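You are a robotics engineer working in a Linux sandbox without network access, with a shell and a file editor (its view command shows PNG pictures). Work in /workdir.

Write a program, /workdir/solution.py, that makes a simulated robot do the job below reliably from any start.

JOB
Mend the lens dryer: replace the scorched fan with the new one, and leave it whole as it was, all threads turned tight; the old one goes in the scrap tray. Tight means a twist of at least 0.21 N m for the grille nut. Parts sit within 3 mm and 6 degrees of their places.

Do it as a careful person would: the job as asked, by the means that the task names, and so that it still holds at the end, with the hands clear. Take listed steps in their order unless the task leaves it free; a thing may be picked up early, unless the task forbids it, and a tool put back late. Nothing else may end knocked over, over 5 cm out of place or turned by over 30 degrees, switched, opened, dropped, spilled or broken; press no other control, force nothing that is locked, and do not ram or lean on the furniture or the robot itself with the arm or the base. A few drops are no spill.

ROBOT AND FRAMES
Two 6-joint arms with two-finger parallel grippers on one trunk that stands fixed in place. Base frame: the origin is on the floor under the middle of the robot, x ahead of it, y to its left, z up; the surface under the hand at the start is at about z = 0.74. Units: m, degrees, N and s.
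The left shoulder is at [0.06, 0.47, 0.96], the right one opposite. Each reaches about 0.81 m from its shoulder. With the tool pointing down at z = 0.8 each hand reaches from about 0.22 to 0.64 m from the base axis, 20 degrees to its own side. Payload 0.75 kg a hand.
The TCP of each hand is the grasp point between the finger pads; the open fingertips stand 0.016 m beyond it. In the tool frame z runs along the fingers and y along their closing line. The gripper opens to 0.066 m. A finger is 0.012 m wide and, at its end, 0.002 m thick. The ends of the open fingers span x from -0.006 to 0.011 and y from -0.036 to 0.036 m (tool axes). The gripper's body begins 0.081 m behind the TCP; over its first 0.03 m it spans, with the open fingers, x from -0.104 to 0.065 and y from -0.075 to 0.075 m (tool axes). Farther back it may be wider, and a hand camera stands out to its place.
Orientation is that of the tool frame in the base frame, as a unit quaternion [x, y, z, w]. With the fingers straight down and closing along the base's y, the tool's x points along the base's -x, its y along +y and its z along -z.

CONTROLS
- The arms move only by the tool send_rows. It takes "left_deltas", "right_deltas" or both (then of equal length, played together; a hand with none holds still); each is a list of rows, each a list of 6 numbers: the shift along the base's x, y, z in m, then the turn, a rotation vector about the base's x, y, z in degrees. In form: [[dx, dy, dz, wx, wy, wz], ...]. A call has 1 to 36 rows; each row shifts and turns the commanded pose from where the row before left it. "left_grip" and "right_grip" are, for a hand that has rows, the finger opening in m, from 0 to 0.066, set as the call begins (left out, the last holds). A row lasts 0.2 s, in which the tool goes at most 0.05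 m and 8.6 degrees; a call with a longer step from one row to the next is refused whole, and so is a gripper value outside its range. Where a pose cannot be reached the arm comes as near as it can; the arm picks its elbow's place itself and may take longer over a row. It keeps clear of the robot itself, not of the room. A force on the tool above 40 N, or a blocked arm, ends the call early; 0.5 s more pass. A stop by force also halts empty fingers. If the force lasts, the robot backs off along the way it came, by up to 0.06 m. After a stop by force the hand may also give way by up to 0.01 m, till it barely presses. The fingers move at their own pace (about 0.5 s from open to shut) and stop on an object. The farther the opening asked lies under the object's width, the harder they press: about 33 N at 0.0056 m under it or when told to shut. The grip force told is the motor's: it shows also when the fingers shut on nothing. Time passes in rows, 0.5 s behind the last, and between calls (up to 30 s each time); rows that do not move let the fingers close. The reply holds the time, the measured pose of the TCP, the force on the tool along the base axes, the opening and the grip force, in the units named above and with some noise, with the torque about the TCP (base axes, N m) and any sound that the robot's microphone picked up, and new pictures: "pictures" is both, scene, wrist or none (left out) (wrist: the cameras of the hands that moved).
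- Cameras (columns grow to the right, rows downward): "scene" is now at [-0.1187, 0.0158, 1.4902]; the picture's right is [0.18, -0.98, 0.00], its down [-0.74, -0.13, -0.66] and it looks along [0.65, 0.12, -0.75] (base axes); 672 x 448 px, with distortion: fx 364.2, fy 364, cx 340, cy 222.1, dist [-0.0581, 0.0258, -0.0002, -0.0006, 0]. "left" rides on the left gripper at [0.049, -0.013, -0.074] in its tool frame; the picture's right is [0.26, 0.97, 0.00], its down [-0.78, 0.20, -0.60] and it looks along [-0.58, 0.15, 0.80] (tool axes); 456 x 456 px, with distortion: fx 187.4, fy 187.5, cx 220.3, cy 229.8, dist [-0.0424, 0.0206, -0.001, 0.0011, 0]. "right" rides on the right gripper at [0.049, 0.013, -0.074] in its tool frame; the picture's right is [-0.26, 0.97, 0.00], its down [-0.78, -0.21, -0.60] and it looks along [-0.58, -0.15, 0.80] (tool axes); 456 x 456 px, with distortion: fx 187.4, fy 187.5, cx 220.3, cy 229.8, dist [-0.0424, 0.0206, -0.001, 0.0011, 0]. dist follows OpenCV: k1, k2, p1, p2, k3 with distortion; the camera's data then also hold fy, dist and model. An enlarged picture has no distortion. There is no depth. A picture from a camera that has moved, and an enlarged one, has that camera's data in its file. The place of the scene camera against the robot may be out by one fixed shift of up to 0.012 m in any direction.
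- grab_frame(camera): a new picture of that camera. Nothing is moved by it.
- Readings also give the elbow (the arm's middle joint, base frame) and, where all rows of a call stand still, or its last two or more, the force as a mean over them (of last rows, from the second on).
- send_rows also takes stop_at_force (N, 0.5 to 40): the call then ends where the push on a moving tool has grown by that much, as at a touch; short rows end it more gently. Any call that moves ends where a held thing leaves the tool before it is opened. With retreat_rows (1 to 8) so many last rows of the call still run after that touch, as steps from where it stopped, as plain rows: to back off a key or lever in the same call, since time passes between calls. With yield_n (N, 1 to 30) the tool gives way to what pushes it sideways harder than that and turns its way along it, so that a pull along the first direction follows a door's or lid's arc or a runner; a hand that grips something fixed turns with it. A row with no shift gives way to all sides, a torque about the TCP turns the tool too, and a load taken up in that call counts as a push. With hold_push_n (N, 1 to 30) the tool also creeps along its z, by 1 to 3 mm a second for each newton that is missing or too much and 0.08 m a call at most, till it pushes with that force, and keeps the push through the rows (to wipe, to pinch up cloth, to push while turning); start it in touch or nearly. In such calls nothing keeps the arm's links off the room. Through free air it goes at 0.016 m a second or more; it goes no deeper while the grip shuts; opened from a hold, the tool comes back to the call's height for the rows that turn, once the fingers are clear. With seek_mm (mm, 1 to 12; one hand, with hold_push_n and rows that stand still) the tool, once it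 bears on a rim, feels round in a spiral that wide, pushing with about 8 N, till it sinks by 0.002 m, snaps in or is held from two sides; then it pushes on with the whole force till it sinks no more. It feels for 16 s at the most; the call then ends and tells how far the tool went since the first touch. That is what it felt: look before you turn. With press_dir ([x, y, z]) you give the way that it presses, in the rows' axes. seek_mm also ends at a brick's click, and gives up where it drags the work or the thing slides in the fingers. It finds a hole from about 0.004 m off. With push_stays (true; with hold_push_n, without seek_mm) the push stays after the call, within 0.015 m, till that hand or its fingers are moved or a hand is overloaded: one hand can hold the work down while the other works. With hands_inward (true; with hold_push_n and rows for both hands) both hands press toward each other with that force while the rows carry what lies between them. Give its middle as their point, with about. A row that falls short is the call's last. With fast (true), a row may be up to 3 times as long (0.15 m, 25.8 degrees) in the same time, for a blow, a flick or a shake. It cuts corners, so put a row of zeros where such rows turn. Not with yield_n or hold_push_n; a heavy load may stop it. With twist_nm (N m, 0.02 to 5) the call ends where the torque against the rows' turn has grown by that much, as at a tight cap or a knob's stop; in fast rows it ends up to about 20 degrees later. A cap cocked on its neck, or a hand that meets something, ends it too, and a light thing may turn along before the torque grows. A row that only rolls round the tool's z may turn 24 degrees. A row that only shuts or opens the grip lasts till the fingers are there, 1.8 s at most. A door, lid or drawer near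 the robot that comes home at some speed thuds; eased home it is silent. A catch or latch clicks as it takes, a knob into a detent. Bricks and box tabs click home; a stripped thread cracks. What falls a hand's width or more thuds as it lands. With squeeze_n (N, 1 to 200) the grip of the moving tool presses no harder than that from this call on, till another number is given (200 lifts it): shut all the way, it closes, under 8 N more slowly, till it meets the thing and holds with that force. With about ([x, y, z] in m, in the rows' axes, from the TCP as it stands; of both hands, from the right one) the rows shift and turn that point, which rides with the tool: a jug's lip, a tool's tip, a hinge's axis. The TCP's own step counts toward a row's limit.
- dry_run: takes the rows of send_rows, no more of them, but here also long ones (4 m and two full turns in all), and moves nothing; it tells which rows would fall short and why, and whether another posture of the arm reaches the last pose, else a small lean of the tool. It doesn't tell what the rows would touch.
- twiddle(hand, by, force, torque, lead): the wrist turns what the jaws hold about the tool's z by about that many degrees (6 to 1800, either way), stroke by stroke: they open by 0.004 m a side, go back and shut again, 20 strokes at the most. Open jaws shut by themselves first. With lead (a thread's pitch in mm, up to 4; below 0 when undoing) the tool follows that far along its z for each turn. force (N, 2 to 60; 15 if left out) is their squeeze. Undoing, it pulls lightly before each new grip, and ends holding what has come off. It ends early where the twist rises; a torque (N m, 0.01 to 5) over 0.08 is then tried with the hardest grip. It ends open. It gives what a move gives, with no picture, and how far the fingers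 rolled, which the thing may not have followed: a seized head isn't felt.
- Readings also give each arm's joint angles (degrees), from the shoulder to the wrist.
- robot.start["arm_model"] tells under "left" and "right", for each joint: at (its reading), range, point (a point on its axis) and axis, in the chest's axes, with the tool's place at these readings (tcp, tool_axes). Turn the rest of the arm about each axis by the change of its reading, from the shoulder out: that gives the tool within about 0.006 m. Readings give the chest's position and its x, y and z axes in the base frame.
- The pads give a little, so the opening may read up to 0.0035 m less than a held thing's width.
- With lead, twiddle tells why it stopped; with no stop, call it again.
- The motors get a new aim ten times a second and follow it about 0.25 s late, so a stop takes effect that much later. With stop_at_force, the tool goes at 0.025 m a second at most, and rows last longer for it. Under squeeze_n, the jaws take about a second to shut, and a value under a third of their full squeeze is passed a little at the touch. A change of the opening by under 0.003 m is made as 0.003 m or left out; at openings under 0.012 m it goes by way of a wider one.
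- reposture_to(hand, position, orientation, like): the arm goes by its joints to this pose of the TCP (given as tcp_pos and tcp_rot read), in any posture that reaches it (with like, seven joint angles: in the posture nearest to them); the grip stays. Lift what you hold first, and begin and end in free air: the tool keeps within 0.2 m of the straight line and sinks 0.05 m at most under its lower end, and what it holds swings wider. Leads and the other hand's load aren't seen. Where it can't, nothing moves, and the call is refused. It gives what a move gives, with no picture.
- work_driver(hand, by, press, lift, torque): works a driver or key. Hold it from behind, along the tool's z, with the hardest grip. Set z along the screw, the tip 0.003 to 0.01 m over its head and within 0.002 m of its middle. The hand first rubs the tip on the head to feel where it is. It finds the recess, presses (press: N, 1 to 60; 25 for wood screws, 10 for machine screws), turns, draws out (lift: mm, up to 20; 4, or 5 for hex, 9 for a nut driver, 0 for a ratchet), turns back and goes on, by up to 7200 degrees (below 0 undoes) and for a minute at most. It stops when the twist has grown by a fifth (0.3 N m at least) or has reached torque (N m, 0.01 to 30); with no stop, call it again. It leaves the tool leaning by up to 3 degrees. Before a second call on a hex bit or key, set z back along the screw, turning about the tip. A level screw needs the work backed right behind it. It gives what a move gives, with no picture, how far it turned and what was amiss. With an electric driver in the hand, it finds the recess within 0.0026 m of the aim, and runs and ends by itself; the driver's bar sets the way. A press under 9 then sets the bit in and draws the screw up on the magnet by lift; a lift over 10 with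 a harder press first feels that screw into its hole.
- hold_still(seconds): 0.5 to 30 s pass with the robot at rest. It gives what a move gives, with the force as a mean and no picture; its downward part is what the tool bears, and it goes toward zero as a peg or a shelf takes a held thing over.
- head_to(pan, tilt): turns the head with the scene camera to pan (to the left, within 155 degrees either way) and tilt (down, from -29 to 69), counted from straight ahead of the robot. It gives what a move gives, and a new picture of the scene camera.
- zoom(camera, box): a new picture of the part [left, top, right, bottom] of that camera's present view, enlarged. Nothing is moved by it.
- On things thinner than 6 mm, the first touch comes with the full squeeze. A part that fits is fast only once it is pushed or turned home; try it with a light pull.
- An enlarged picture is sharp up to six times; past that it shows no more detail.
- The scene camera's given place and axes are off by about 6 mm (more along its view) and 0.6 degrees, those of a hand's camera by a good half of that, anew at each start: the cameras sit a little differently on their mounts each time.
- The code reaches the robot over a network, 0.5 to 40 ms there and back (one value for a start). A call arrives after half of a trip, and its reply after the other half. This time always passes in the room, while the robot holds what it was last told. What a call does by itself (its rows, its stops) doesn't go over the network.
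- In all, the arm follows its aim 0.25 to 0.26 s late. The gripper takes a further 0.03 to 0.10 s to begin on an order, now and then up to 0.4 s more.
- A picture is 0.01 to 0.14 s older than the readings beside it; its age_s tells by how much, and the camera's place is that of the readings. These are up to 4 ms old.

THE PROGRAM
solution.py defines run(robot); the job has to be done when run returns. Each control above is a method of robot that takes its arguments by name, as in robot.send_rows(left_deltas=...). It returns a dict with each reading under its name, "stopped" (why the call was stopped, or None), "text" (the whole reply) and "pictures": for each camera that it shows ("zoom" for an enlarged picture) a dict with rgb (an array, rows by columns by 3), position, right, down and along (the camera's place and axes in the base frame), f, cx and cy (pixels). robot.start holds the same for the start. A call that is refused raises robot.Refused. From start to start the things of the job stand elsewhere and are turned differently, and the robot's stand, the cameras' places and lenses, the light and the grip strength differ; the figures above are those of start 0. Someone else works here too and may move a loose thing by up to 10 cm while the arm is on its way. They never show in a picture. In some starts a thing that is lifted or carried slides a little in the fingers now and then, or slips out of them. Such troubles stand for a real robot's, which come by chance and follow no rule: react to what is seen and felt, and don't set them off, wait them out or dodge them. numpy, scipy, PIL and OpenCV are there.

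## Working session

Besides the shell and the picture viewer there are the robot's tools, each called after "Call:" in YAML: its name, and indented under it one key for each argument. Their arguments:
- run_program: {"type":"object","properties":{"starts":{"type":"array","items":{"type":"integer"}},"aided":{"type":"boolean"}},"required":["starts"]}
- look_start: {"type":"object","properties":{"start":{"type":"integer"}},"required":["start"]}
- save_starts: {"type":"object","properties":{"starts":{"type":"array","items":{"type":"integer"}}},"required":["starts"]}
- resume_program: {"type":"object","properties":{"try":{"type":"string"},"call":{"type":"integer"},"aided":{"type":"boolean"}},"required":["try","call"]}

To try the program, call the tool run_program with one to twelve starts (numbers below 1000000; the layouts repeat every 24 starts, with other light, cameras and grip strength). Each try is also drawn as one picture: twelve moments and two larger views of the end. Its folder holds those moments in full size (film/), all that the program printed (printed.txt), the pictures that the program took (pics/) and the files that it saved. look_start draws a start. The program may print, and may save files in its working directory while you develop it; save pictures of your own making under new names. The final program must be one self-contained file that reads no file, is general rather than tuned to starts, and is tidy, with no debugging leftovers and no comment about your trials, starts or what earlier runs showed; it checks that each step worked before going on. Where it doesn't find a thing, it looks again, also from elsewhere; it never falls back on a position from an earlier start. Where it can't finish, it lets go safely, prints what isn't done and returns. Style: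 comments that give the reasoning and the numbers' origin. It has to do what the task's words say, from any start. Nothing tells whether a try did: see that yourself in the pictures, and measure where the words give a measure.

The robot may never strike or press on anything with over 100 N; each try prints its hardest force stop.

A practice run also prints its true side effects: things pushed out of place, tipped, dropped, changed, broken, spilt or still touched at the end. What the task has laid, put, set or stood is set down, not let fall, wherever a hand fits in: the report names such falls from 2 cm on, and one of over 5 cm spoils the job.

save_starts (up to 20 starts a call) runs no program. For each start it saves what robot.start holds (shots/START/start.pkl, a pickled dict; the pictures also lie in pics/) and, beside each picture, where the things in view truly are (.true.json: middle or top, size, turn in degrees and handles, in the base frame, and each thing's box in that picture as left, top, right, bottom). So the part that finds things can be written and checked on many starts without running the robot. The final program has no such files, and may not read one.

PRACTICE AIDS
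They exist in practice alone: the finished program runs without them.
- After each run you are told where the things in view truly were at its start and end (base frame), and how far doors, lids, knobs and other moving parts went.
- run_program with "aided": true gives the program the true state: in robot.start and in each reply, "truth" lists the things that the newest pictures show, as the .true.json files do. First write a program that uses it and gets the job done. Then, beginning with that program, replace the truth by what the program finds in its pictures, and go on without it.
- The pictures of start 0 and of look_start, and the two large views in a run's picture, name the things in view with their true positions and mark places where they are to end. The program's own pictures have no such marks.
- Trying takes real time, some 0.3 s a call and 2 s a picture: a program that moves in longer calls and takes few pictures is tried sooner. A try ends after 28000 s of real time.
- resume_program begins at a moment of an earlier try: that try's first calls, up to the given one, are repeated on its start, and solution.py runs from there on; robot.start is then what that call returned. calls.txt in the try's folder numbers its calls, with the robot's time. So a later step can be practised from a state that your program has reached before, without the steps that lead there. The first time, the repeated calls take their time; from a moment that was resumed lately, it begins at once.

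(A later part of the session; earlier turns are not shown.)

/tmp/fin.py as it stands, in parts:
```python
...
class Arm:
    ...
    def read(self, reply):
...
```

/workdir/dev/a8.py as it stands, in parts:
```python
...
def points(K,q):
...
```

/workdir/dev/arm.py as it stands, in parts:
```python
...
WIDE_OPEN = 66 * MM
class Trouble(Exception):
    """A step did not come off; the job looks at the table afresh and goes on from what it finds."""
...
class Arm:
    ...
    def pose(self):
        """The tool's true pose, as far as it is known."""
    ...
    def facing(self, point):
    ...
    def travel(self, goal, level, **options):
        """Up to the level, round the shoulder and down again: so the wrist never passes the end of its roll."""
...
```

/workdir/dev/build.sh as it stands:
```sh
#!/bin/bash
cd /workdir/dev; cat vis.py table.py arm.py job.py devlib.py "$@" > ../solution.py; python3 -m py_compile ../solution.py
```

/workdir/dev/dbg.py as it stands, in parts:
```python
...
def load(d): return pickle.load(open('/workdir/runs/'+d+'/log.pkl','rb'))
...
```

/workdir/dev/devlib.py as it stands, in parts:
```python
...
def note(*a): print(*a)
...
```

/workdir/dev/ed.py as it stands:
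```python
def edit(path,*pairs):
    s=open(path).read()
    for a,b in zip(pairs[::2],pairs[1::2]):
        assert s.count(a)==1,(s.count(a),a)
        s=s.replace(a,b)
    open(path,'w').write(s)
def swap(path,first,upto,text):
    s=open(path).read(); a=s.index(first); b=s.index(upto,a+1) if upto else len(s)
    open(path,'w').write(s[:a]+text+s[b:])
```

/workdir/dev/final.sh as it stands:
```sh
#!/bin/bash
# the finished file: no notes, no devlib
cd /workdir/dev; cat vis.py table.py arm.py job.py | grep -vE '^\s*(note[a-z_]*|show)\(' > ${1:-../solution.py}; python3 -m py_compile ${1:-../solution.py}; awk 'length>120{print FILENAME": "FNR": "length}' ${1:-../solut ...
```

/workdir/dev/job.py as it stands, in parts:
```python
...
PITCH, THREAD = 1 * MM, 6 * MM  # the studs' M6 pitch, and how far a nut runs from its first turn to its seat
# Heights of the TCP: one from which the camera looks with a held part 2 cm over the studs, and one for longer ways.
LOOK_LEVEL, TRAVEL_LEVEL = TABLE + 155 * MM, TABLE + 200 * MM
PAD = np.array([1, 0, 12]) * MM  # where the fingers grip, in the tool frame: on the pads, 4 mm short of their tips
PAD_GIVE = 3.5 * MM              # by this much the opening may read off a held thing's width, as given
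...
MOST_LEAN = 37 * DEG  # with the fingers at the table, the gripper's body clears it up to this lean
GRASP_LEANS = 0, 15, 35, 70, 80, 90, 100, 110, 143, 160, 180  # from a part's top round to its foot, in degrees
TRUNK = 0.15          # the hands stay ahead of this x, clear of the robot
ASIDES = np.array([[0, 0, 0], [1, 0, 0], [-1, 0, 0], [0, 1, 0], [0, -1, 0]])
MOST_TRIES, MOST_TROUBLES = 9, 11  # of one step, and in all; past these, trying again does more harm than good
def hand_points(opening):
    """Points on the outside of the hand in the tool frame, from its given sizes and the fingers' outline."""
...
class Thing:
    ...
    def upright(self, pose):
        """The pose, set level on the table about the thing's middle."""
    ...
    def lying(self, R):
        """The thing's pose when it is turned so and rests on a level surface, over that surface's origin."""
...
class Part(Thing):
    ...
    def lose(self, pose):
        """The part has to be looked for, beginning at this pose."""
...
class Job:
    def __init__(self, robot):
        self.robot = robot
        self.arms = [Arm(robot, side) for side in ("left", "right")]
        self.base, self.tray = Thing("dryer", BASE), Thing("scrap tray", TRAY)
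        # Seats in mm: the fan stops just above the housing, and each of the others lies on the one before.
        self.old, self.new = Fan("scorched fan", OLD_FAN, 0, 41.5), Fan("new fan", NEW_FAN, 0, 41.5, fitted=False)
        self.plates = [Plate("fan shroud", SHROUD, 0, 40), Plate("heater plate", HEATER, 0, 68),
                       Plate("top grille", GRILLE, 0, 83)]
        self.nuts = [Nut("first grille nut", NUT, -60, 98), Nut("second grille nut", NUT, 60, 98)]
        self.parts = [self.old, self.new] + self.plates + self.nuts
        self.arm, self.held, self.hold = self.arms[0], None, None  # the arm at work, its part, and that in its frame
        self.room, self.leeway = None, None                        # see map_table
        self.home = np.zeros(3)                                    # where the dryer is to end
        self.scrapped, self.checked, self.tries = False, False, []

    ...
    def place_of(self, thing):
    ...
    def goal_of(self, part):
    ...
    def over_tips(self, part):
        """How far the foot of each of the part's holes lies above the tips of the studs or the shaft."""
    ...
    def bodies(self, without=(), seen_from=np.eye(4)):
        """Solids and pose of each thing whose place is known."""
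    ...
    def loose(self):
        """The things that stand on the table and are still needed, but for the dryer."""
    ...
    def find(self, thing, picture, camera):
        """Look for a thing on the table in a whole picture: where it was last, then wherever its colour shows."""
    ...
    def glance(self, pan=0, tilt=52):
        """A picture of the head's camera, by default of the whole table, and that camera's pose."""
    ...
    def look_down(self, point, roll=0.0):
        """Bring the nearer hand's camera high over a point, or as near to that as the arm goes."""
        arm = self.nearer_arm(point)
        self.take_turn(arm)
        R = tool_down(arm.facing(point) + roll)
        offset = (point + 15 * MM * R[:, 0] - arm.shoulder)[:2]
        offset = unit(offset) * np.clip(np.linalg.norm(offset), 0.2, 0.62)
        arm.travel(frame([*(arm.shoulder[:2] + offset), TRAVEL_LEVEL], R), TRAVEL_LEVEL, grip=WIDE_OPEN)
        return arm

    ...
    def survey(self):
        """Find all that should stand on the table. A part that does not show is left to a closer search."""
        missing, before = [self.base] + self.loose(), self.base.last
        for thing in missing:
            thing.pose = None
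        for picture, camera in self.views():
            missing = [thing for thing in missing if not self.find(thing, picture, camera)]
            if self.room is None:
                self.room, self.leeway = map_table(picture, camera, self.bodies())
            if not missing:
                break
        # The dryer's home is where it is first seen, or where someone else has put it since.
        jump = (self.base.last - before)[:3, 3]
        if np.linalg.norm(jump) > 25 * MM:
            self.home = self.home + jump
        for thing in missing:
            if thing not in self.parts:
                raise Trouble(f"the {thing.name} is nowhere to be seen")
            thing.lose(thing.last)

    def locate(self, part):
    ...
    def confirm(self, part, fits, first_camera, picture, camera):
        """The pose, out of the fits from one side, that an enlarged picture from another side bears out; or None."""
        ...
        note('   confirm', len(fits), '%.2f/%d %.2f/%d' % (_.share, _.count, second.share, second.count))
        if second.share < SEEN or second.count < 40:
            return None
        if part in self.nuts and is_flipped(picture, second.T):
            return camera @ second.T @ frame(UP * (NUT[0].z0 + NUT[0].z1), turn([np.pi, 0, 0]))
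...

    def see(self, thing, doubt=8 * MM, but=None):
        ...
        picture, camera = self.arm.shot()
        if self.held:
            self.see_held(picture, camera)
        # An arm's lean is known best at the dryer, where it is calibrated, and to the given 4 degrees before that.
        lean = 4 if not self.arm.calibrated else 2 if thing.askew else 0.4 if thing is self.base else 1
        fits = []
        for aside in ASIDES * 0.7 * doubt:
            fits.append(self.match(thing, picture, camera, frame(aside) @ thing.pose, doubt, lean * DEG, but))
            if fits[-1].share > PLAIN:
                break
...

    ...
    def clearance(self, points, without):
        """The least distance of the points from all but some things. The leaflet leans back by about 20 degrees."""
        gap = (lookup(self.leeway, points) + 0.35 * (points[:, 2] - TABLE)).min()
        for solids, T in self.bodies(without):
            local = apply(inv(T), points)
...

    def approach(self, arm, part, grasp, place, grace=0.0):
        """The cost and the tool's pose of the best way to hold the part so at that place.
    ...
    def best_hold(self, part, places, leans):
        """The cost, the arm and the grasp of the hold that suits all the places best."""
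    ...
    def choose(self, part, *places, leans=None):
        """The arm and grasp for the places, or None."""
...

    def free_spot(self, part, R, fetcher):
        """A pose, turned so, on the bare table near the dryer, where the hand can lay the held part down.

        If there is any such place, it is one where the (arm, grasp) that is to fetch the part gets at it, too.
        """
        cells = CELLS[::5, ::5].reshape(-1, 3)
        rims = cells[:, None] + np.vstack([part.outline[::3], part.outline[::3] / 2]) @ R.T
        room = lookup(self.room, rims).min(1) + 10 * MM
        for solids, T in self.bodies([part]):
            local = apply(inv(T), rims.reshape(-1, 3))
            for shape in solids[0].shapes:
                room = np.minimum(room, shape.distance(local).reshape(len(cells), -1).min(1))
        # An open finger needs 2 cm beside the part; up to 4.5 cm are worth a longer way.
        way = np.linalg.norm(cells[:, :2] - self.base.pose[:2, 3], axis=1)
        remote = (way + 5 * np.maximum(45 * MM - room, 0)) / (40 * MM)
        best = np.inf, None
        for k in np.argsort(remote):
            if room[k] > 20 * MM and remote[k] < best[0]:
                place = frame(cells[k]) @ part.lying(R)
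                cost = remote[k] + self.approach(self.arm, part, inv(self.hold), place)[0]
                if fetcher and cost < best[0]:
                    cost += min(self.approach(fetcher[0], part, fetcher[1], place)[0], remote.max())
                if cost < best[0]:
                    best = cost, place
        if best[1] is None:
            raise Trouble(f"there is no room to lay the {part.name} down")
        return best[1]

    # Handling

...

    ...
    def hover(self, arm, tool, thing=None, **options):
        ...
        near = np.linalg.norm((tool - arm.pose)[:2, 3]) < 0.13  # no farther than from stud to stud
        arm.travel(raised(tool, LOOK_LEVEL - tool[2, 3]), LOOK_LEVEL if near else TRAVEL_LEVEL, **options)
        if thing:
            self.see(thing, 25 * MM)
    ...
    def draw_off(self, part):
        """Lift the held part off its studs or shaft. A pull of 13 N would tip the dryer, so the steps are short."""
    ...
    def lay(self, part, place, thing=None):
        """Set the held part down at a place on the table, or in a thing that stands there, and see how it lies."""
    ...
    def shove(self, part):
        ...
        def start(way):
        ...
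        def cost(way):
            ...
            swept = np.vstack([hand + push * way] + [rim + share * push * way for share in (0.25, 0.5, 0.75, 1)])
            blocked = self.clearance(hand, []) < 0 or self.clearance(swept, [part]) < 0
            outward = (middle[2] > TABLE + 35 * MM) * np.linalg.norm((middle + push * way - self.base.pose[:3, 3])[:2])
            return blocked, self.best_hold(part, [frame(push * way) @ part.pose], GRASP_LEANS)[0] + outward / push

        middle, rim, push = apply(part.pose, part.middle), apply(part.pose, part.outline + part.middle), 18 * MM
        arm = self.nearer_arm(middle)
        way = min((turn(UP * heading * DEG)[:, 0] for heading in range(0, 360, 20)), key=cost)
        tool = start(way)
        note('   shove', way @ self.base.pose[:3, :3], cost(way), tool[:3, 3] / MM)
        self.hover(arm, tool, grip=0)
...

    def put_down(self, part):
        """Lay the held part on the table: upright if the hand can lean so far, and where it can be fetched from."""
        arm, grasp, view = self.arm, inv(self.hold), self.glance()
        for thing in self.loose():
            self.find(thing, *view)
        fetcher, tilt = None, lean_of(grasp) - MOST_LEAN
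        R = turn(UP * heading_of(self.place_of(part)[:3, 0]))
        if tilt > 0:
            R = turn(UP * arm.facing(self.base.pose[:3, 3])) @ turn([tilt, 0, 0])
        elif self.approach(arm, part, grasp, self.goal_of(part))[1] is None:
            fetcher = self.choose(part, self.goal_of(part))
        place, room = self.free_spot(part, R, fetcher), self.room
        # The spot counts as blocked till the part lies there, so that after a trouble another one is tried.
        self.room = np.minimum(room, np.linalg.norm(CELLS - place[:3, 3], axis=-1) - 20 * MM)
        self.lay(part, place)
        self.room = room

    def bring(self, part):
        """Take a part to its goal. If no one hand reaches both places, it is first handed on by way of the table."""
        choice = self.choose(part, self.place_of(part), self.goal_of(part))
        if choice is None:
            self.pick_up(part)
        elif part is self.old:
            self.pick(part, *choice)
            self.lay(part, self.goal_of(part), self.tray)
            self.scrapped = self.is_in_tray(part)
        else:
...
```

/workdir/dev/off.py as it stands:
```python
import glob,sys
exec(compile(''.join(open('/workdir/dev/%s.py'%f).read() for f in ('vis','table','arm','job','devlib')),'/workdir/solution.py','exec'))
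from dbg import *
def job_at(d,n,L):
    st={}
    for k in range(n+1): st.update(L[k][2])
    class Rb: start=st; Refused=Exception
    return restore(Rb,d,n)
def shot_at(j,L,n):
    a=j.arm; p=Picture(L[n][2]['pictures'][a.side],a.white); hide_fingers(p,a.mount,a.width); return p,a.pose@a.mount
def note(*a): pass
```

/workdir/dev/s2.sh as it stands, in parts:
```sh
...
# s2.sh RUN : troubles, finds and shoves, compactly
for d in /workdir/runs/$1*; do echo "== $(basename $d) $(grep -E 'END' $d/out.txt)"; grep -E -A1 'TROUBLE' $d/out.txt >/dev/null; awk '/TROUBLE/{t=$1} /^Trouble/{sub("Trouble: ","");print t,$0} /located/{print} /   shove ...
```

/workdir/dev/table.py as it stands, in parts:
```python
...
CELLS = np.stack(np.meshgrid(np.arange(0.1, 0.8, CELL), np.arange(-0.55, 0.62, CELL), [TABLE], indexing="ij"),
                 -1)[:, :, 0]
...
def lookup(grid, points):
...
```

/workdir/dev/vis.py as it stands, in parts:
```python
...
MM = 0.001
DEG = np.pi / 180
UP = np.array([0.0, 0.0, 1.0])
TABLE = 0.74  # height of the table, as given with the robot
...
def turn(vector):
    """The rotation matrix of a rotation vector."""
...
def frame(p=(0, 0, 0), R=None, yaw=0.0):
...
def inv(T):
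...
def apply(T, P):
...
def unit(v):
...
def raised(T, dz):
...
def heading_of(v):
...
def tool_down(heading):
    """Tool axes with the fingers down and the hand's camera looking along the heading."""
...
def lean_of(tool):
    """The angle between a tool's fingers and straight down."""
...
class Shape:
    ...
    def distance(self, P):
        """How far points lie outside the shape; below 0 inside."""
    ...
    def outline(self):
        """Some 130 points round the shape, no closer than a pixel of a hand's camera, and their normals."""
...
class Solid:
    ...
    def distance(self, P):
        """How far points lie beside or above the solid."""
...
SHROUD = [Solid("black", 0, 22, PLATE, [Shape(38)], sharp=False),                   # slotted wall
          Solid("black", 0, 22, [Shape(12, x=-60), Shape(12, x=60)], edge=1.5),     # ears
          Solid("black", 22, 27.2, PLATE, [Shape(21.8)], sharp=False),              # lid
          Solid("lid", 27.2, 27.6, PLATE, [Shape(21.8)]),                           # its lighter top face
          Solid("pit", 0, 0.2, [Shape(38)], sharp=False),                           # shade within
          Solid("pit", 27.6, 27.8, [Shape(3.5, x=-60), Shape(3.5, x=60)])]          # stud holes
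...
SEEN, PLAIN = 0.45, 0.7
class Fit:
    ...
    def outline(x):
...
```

View /workdir/dev/m.png

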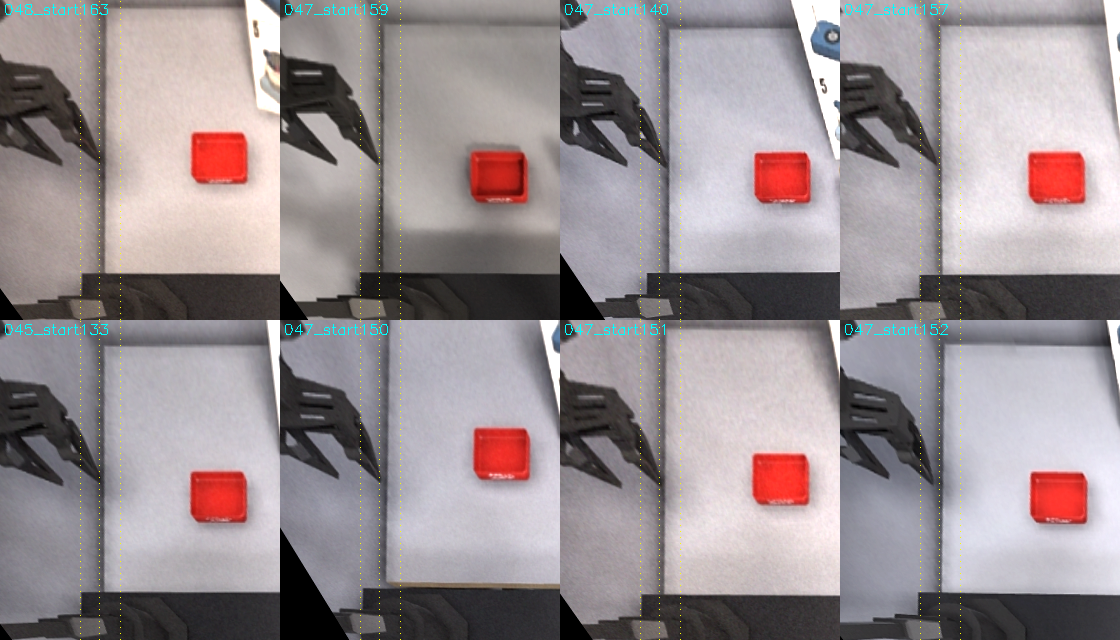

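```bash
cd /workdir/dev && mkdir -p old48 && cp vis.py table.py arm.py job.py old48/ && cat > f49.py <<'EOF'
from ed import *
edit('job.py',
"""TRUNK = 0.15          # the hands stay ahead of this x, clear of the robot
""",
"""TRUNK, WALL = 0.15, 0.62  # the hands stay ahead of this x, clear of the robot, and 2 cm short of the table's left end
""",
"""# Heights of the TCP: one from which the camera looks with a held part 2 cm over the studs, and one for longer ways.
LOOK_LEVEL, TRAVEL_LEVEL = TABLE + 155 * MM, TABLE + 200 * MM
""",
"""# Heights of the TCP: one from which the camera looks with a held part 2 cm over the studs, one that allows for the
# sag on a longer way but lets a slipping part fall no farther than it must, and one for the empty hand.
LOOK_LEVEL, CARRY_LEVEL, TRAVEL_LEVEL = TABLE + np.array([155, 165, 200]) * MM
""",
"""        self.home = np.zeros(3)                                    # where the dryer is to end
""",
"""        self.home = None                                           # where the dryer stood at first, and is to end
""",
"""        missing, before = [self.base] + self.loose(), self.base.last
""",
"""        missing = [self.base] + self.loose()
""",
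"""        # The dryer's home is where it is first seen, or where someone else has put it since.
        jump = (self.base.last - before)[:3, 3]
        if np.linalg.norm(jump) > 25 * MM:
            self.home = self.home + jump
        for thing in missing:
            if thing not in self.parts:
                raise Trouble(f"the {thing.name} is nowhere to be seen")
            thing.lose(thing.last)
""",
"""        for thing in missing:
            if thing not in self.parts:
                raise Trouble(f"the {thing.name} is nowhere to be seen")
            thing.lose(thing.last)
        if self.home is None:
            self.home = self.base.pose[:3, 3]
""",
"""        R = tool_down(arm.facing(point) + roll)
        offset = (point + 15 * MM * R[:, 0] - arm.shoulder)[:2]
        offset = unit(offset) * np.clip(np.linalg.norm(offset), 0.2, 0.62)
""",
"""        R = tool_down(arm.facing(point) + roll)
        x, y, _ = point + 15 * MM * R[:, 0]
        offset = [x, min(y, WALL - (hand_points(WIDE_OPEN) @ R[1]).max())] - arm.shoulder[:2]
        offset = unit(offset) * np.clip(np.linalg.norm(offset), 0.2, 0.62)
""",
"""        if second.share < SEEN or second.count < 40:
            return None
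""",
"""        # So near, a part shows plainly; only the shroud's edges are partly lost between its own dark faces.
        if second.share < (SEEN if part.solids is SHROUD else PLAIN) or second.count < 40:
            return None
""",
"""        gap = (lookup(self.leeway, points) + 0.35 * (points[:, 2] - TABLE)).min()
""",
"""        gap = min((lookup(self.leeway, points) + 0.35 * (points[:, 2] - TABLE)).min(), WALL - points[:, 1].max())
""",
"""        arm.travel(raised(tool, LOOK_LEVEL - tool[2, 3]), LOOK_LEVEL if near else TRAVEL_LEVEL, **options)
""",
"""        level = LOOK_LEVEL if near else CARRY_LEVEL if self.held else TRAVEL_LEVEL
        arm.travel(raised(tool, LOOK_LEVEL - tool[2, 3]), level, **options)
""",
"""            blocked = self.clearance(hand, []) < 0 or self.clearance(swept, [part]) < 0
            outward = (middle[2] > TABLE + 35 * MM) * np.linalg.norm((middle + push * way - self.base.pose[:3, 3])[:2])
            return blocked, self.best_hold(part, [frame(push * way) @ part.pose], GRASP_LEANS)[0] + outward / push
""",
"""            outward = (middle[2] > TABLE + 35 * MM) * np.linalg.norm((middle + push * way - self.base.pose[:3, 3])[:2])
            return (self.clearance(hand, []) < 0, self.clearance(swept, [part]) < 0,
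                    self.best_hold(part, [frame(push * way) @ part.pose], GRASP_LEANS)[0] + outward / push)
""",
"""        tool = start(way)
        note('   shove'""",
"""        if cost(way)[0]:
            raise Trouble(f"there is no room for the fingers beside the {part.name}")
        tool = start(way)
        note('   shove'""",
"""        if self.held:
            arm.least_width = part.least_width
        else:
""",
"""        if self.held:
            arm.least_width = part.least_width
            over_seat = np.linalg.norm((self.place_of(part) - self.base.pose @ part.seat)[:2, 3]) < 15 * MM
            if over_seat and -15 * MM < self.over_tips(part).min() < 0:  # a hole may already have taken a tip
                self.draw_off(part)
        else:
""",
)
swap('job.py','    def free_spot(','    # Handling','''    def free_spot(self, part, R, fetcher):
        """The cost and the pose of the best place on the bare table to lay the held part down, turned so.

        If there is any such place, it is one where the (arm, grasp) that is to fetch the part gets at it, too.
        """
        cells = CELLS[::5, ::5].reshape(-1, 3)
        rims = cells[:, None] + np.vstack([part.outline[::3], part.outline[::3] / 2]) @ R.T
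        room = np.minimum(lookup(self.room, rims) + 10 * MM, WALL - rims[..., 1]).min(1)
        unseen = [(other.solids, other.upright(other.last)) for other in self.parts if other.lost]
        for solids, T in self.bodies([part]) + unseen:
            local = apply(inv(T), rims.reshape(-1, 3))
            for shape in solids[0].shapes:
                room = np.minimum(room, shape.distance(local).reshape(len(cells), -1).min(1))
        # An open finger needs 2 cm beside the part; up to 4.5 cm are worth a longer way.
        way = np.linalg.norm(cells[:, :2] - self.base.pose[:2, 3], axis=1)
        remote = (way + 5 * np.maximum(45 * MM - room, 0)) / (40 * MM)
        best = np.inf, None
        for k in np.argsort(remote):
            if room[k] > 20 * MM and remote[k] < best[0]:
                place = frame(cells[k]) @ part.lying(R)
                cost = remote[k] + self.approach(self.arm, part, inv(self.hold), place)[0]
                if fetcher and cost < best[0]:
                    cost += min(self.approach(fetcher[0], part, fetcher[1], place)[0], remote.max())
                if cost < best[0]:
                    best = cost, place
        return best

''')
swap('job.py','    def put_down(','    def bring(','''    def put_down(self, part):
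        """Lay the held part on the table: upright if the hand can lean so far, and where it can be fetched from."""
        arm, grasp, view = self.arm, inv(self.hold), self.glance()
        for thing in self.loose():
            self.find(thing, *view)
        fetcher, tilt = None, lean_of(grasp) - MOST_LEAN
        R = turn(UP * heading_of(self.place_of(part)[:3, 0]))
        if tilt > 0:
            R = turn(UP * arm.facing(self.base.pose[:3, 3])) @ turn([tilt, 0, 0])
        elif self.approach(arm, part, grasp, self.goal_of(part))[1] is None:
            fetcher = self.choose(part, self.goal_of(part))
        least, place = np.inf, None
        for yaw in [0] if part.is_round else np.array([0, 45, -45, 90, -90]) * DEG:
            cost, spot = self.free_spot(part, turn(UP * yaw) @ R, fetcher)
            cost += abs(yaw) / (45 * DEG)  # a plate sweeps wide as it turns, so that has to be worth it
            if cost < least:
                least, place = cost, spot
                note('      spot yaw %d cost %.1f' % (round(yaw / DEG), cost), spot[:2, 3] / MM)
        if place is None:
            raise Trouble(f"there is no room to lay the {part.name} down")
        # The spot counts as blocked till the part lies there, so that after a trouble another one is tried.
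        room, self.room = self.room, np.minimum(self.room, np.linalg.norm(CELLS - place[:3, 3], axis=-1) - 20 * MM)
        self.lay(part, place)
        self.room = room

''')
EOF
python3 f49.py && cat e36.py && cat devlib.py
```

```text
from off import *
import time
# smoke test of the changed planning code on a logged run
d='047_start140'; L=load(d)
for n in 85,196,255:
    j=job_at(d,n,L); t=time.time(); p=j.held
    print(j.free_spot(p,turn(UP*heading_of(j.place_of(p)[:3,0])),None)[:3,3]/MM, time.time()-t)
j=job_at(d,297,L); p=j.held; t=time.time(); print(j.free_spot(p,np.eye(3),j.choose(p,j.goal_of(p)))[:3,3]/MM,time.time()-t)
print(j.tool_for(j.arm,p,inv(j.hold),j.goal_of(p))[:3,3]/MM)
d='047_start159'; L=load(d); j=job_at(d,202,L); data=L[202][2]['pictures']['scene']; p=Picture(data,white_point(data['rgb']))
for t in j.loose(): print(t.name, j.find(t,p,p.told), t.pose[:2,3]/MM)


import pickle, time, os, traceback, sys, copy
np.set_printoptions(precision=1, suppress=True, linewidth=200, floatmode='fixed')
LOG = []; SNAP = {}; JOB = []
def things_of(j): return [j.base, j.tray] + j.parts
def dumps():
    if not JOB: return None
    j = JOB[0]; T = things_of(j)
    rest = {k: v for k, v in j.__dict__.items() if k not in ('robot', 'arms', 'arm', 'held', 'base', 'tray', 'old', 'new', 'plates', 'nuts', 'parts', 'room', 'leeway', 'tries')}
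    return pickle.dumps(dict(arms=[{k: v for k, v in a.__dict__.items() if k not in ('robot', 'reply', 'lens', 'play')} for a in j.arms], arm=j.arms.index(j.arm),
        held=T.index(j.held) if j.held else None, things=[{k: v for k, v in t.__dict__.items() if k not in ('solids', 'outline')} for t in T], rest=rest))
def restore(robot, d, n, start=None):
    S = pickle.load(open('/workdir/runs/%s/snap.pkl' % d, 'rb'))
    class R0: start = S['start']; Refused = Exception
    j = Job(R0); s = pickle.loads(S[n]); j.robot = robot; T = things_of(j)
    for a, x in zip(j.arms, s['arms']):
        a.__dict__.update(x); a.robot = robot; a.lead = x.get('wound', a.lead)
        if a.side + '_tcp_pos' in (start or robot.start): a.read(start or robot.start)
        if 'skew' in x: P = a.chain(a.q)[0]; a.calibrate(frame(P[:3, 3] + a.shift, a.skew @ P[:3, :3]))
    for t, x in zip(T, s['things']): t.__dict__.update(x)
    j.__dict__.update(s['rest']); j.tries = []; j.arm = j.arms[s['arm']]; j.held = None if s['held'] is None else T[s['held']]
    j.room, j.leeway = S['maps']; SNAP['start'] = S['start']
    return j
def resume(robot, d, n):
    j = restore(robot, d, n); LOG.extend([('none', {}, {})] * n); JOB.append(j); return j
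def note(*a): print(*a)
LAST = []
def note_fit(edges, miss, sure): LAST[:] = [edges, miss, sure]
_fit_init = Fit.__init__
def _fit(f, T, H, good=None):
    _fit_init(f, T, H, (False,) if good is None else good)
    if good is not None: f.edges, f.miss, f.sure, f.good = *LAST, good
Fit.__init__ = _fit
_pic_init = Picture.__init__
def _pic(p, data, white=(1, 1, 1)): _pic_init(p, data, white); p.rgb = data['rgb']
Picture.__init__ = _pic
def tag(): return '#%d' % (len(LOG) - 1)
def truth_of(name, near=None):
    ts = [t for t in (LOG[-1][2].get('truth', []) if LOG else []) if 'centre' in t and t['name'].startswith(name.replace('first ','').replace('second ',''))]
    if near is not None: ts.sort(key=lambda t: np.linalg.norm(np.array(t['centre'])[:2] - near[:2]))
    return ' true %s y%s t%s' % (np.array(ts[0]['centre']) * 1000, ts[0].get('yaw'), ts[0].get('tilt')) if ts else ''
def note_see(j, thing, f, cam):
    T = cam @ f.T
    print('  ', tag(), 'see', thing.name, '%.2f/%d' % (f.share, f.count), (T[:3, 3] - UP * TABLE) / MM, 'y%.1f' % (heading_of(T[:3, 0]) / DEG), 'tilt', T[:2, 2] / DEG, truth_of(thing.name, T[:3, 3]))
def note_held(j, f):
    H = j.arm.mount @ f.T; p = apply(inv(j.hold), PAD)
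    print('  ', tag(), 'held', j.held.name, '%.2f/%d' % (f.share, f.count), 'pad at', (apply(H, apply(inv(j.hold), PAD)) - PAD) / MM, rotvec(H[:3, :3] @ j.hold[:3, :3].T) / DEG, 'org', H[:3, 3] / MM, 'ax', H[:2, 2] / DEG)
def note_rel(j, t):
    T = inv(j.base.pose @ j.held.seat) @ j.place_of(j.held); h = j.held.holes
    print('  ', tag(), t, ((apply(T, h) - h) / MM).ravel(), 'tilt', T[:2, 2] / DEG, 'F', j.arm.force, 'w%.1f' % (j.arm.width / MM))
def note_step(j, step): print(tag(), 'STEP', step[0].__name__, step[1].name, 't%.0f' % LOG[-1][2].get('time', 0))
class Rec:
    def __init__(s, robot):
        s._r = robot; s.start = dict(robot.start); s.Refused = robot.Refused; LOG.append(('start', {}, s.start)); SNAP['start'] = s.start
    def __getattr__(s, name):
        def f(**k):
            o = getattr(s._r, name)(**k); LOG.append((name, k, o)); SNAP[len(LOG) - 1] = dumps()
            ex = [l for l in o['text'].split('\n') if l.strip() and not l.startswith(('left', 'right', 'time', 'chest', 'head', 'pictures', 'truth', 'stops so far'))]
            if ex and name not in ('zoom', 'grab_frame', 'head_to'): print('  #%d !! %s:' % (len(LOG) - 1, name), ' | '.join(ex)[:300])
            return o
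        return f
def show(arm, t=''):
    T = arm.pose
    print('  ', tag(), t, arm.side[0], T[:3, 3] / MM, 'tilt', T[:2, 2] / DEG, 'az %.1f' % (heading_of(-T[:3, 0]) / DEG), 'F', arm.force, 'Tz %.2f' % arm.twist, 'w %.1f' % (arm.width / MM))
def main(robot):
    JOB.append(Job(robot)); JOB[0].run()
def run(robot):
    r = Rec(robot); sys.stdout = open('out.txt', 'w', buffering=1)
    try: main(r); robot.head_to(pan=25, tilt=52)
    except Exception: print('\n'.join(l for l in traceback.format_exc().split('\n') if l.strip(' ~^'))[-500:])
    finally:
        if JOB: SNAP['maps'] = JOB[0].room, JOB[0].leeway
        pickle.dump(LOG, open('log.pkl', 'wb')); pickle.dump(SNAP, open('snap.pkl', 'wb'))
```

```bash
cd /workdir/dev && python3 - <<'EOF'
from ed import *
edit('job.py',"only the shroud's edges are partly lost between its own dark faces.","only the tall shroud has many faint edges, between faces of one colour.")
EOF
cat > e44.py <<'EOF'
from off import *
import time,re
for d in sys.argv[1:]:
    L=load(d); out=[]
    for m in re.finditer(r'#(\d+) STEP put_down (top grille|heater plate|fan shroud)',open('/workdir/runs/'+d+'/out.txt').read()):
        n=int(m.group(1)); j=job_at(d,n+1,L); p=j.held; t=time.time()
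        j.glance=lambda: (); j.find=lambda *a: None
        h=heading_of(j.place_of(p)[:3,0])
        def lay(part,place):
            tool=place@inv(j.hold)
            k=next(k for k in range(n,n+40) if any(key.endswith('_grip') for key in L[k][1]))
            out.append('%s %s tcp %s turn %d (was %s) %.1fs'%(p.name[:5],j.arm.side[0],(tool[:2,3]/MM).round().astype(int),((heading_of(place[:3,0])-h)/DEG+180)%360-180+0.1,(np.array(L[k][2][j.arm.side+'_tcp_pos'][:2])/MM).round().astype(int),time.time()-t))
        j.lay=lay; j.put_down(p)
    print(d,' | '.join(out))
EOF
(python3 e44.py 047_start139 047_start140 047_start150 047_start153 047_start157 047_start158 & python3 e44.py 047_start159 045_start133 045_start138 045_start125 047_start154 047_start151; wait) 2>&1
```

```text
047_start139 top g l tcp [295 314] turn 0 (was [299 315]) 3.5s | heate l tcp [507 239] turn 0 (was [499 232]) 4.3s | fan s l tcp [320 477] turn 0 (was [308 465]) 7.5s
047_start140 top g l tcp [301 418] turn 0 (was [302 420]) 4.5s | heate l tcp [614 441] turn 0 (was [616 444]) 6.1s | fan s l tcp [345 501] turn 90 (was [365 568]) 6.5s
047_start150 top g l tcp [301 212] turn 0 (was [302 215]) 7.1s | heate l tcp [427 261] turn 0 (was [432 263]) 3.2s | fan s l tcp [314 362] turn 0 (was [316 379]) 6.3s
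047_start153 top g l tcp [286 274] turn 0 (was [282 283]) 6.8s | heate l tcp [473 216] turn 45 (was [585 320]) 4.7s | fan s l tcp [474 235] turn 0 (was [271 432]) 3.1s
047_start157 top g l tcp [290 405] turn 0 (was [291 396]) 2.5s | heate l tcp [603 390] turn 0 (was [604 399]) 3.8s | fan s l tcp [283 490] turn 90 (was [327 544]) 4.6s
047_start158 top g l tcp [582 255] turn 0 (was [591 256]) 4.5s | heate l tcp [307 440] turn 0 (was [312 442]) 4.1s | fan s l tcp [378 -31] turn 45 (was [414  -4]) 7.5s
047_start159 top g l tcp [603 304] turn 0 (was [608 301]) 3.8s | heate l tcp [616 478] turn 0 (was [621 489]) 4.0s | fan s l tcp [385 516] turn 90 (was [411 591]) 7.1s | fan s l tcp [383 525] turn 0 (was [388 528]) 4.8s
045_start133 top g l tcp [327 361] turn -44 (was [326 107]) 6.3s | top g l tcp [298 366] turn 0 (was [298 358]) 5.3s | heate l tcp [598 390] turn 0 (was [597 388]) 7.0s | fan s l tcp [297 486] turn 90 (was [322 558]) 4.7s
045_start138 top g l tcp [567 205] turn 0 (was [566 204]) 6.6s | heate l tcp [330 353] turn 0 (was [331 352]) 1.8s | fan s l tcp [392 491] turn 0 (was [394 490]) 5.9s
045_start125 top g l tcp [303 280] turn 0 (was [300 264]) 5.7s | heate l tcp [465 166] turn 0 (was [463 154]) 5.0s | fan s l tcp [303 454] turn 0 (was [297 445]) 3.7s
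047_start154 top g l tcp [328 255] turn 0 (was [324 254]) 3.2s | heate l tcp [516 216] turn 0 (was [519 214]) 1.9s | fan s l tcp [604 391] turn 0 (was [603 391]) 3.9s
047_start151 top g r tcp [ 451 -267] turn 0 (was [ 455 -268]) 2.7s | heate r tcp [ 278 -127] turn 45 (was [ 307 -367]) 7.2s | fan s r tcp [ 278 -130] turn 45 (was [ 469 -402]) 1.5s
```

```bash
cd /workdir/dev && ./final.sh /tmp/f.py && ./build.sh && grep -c "injected" ../solution.py
```

```text
0
```

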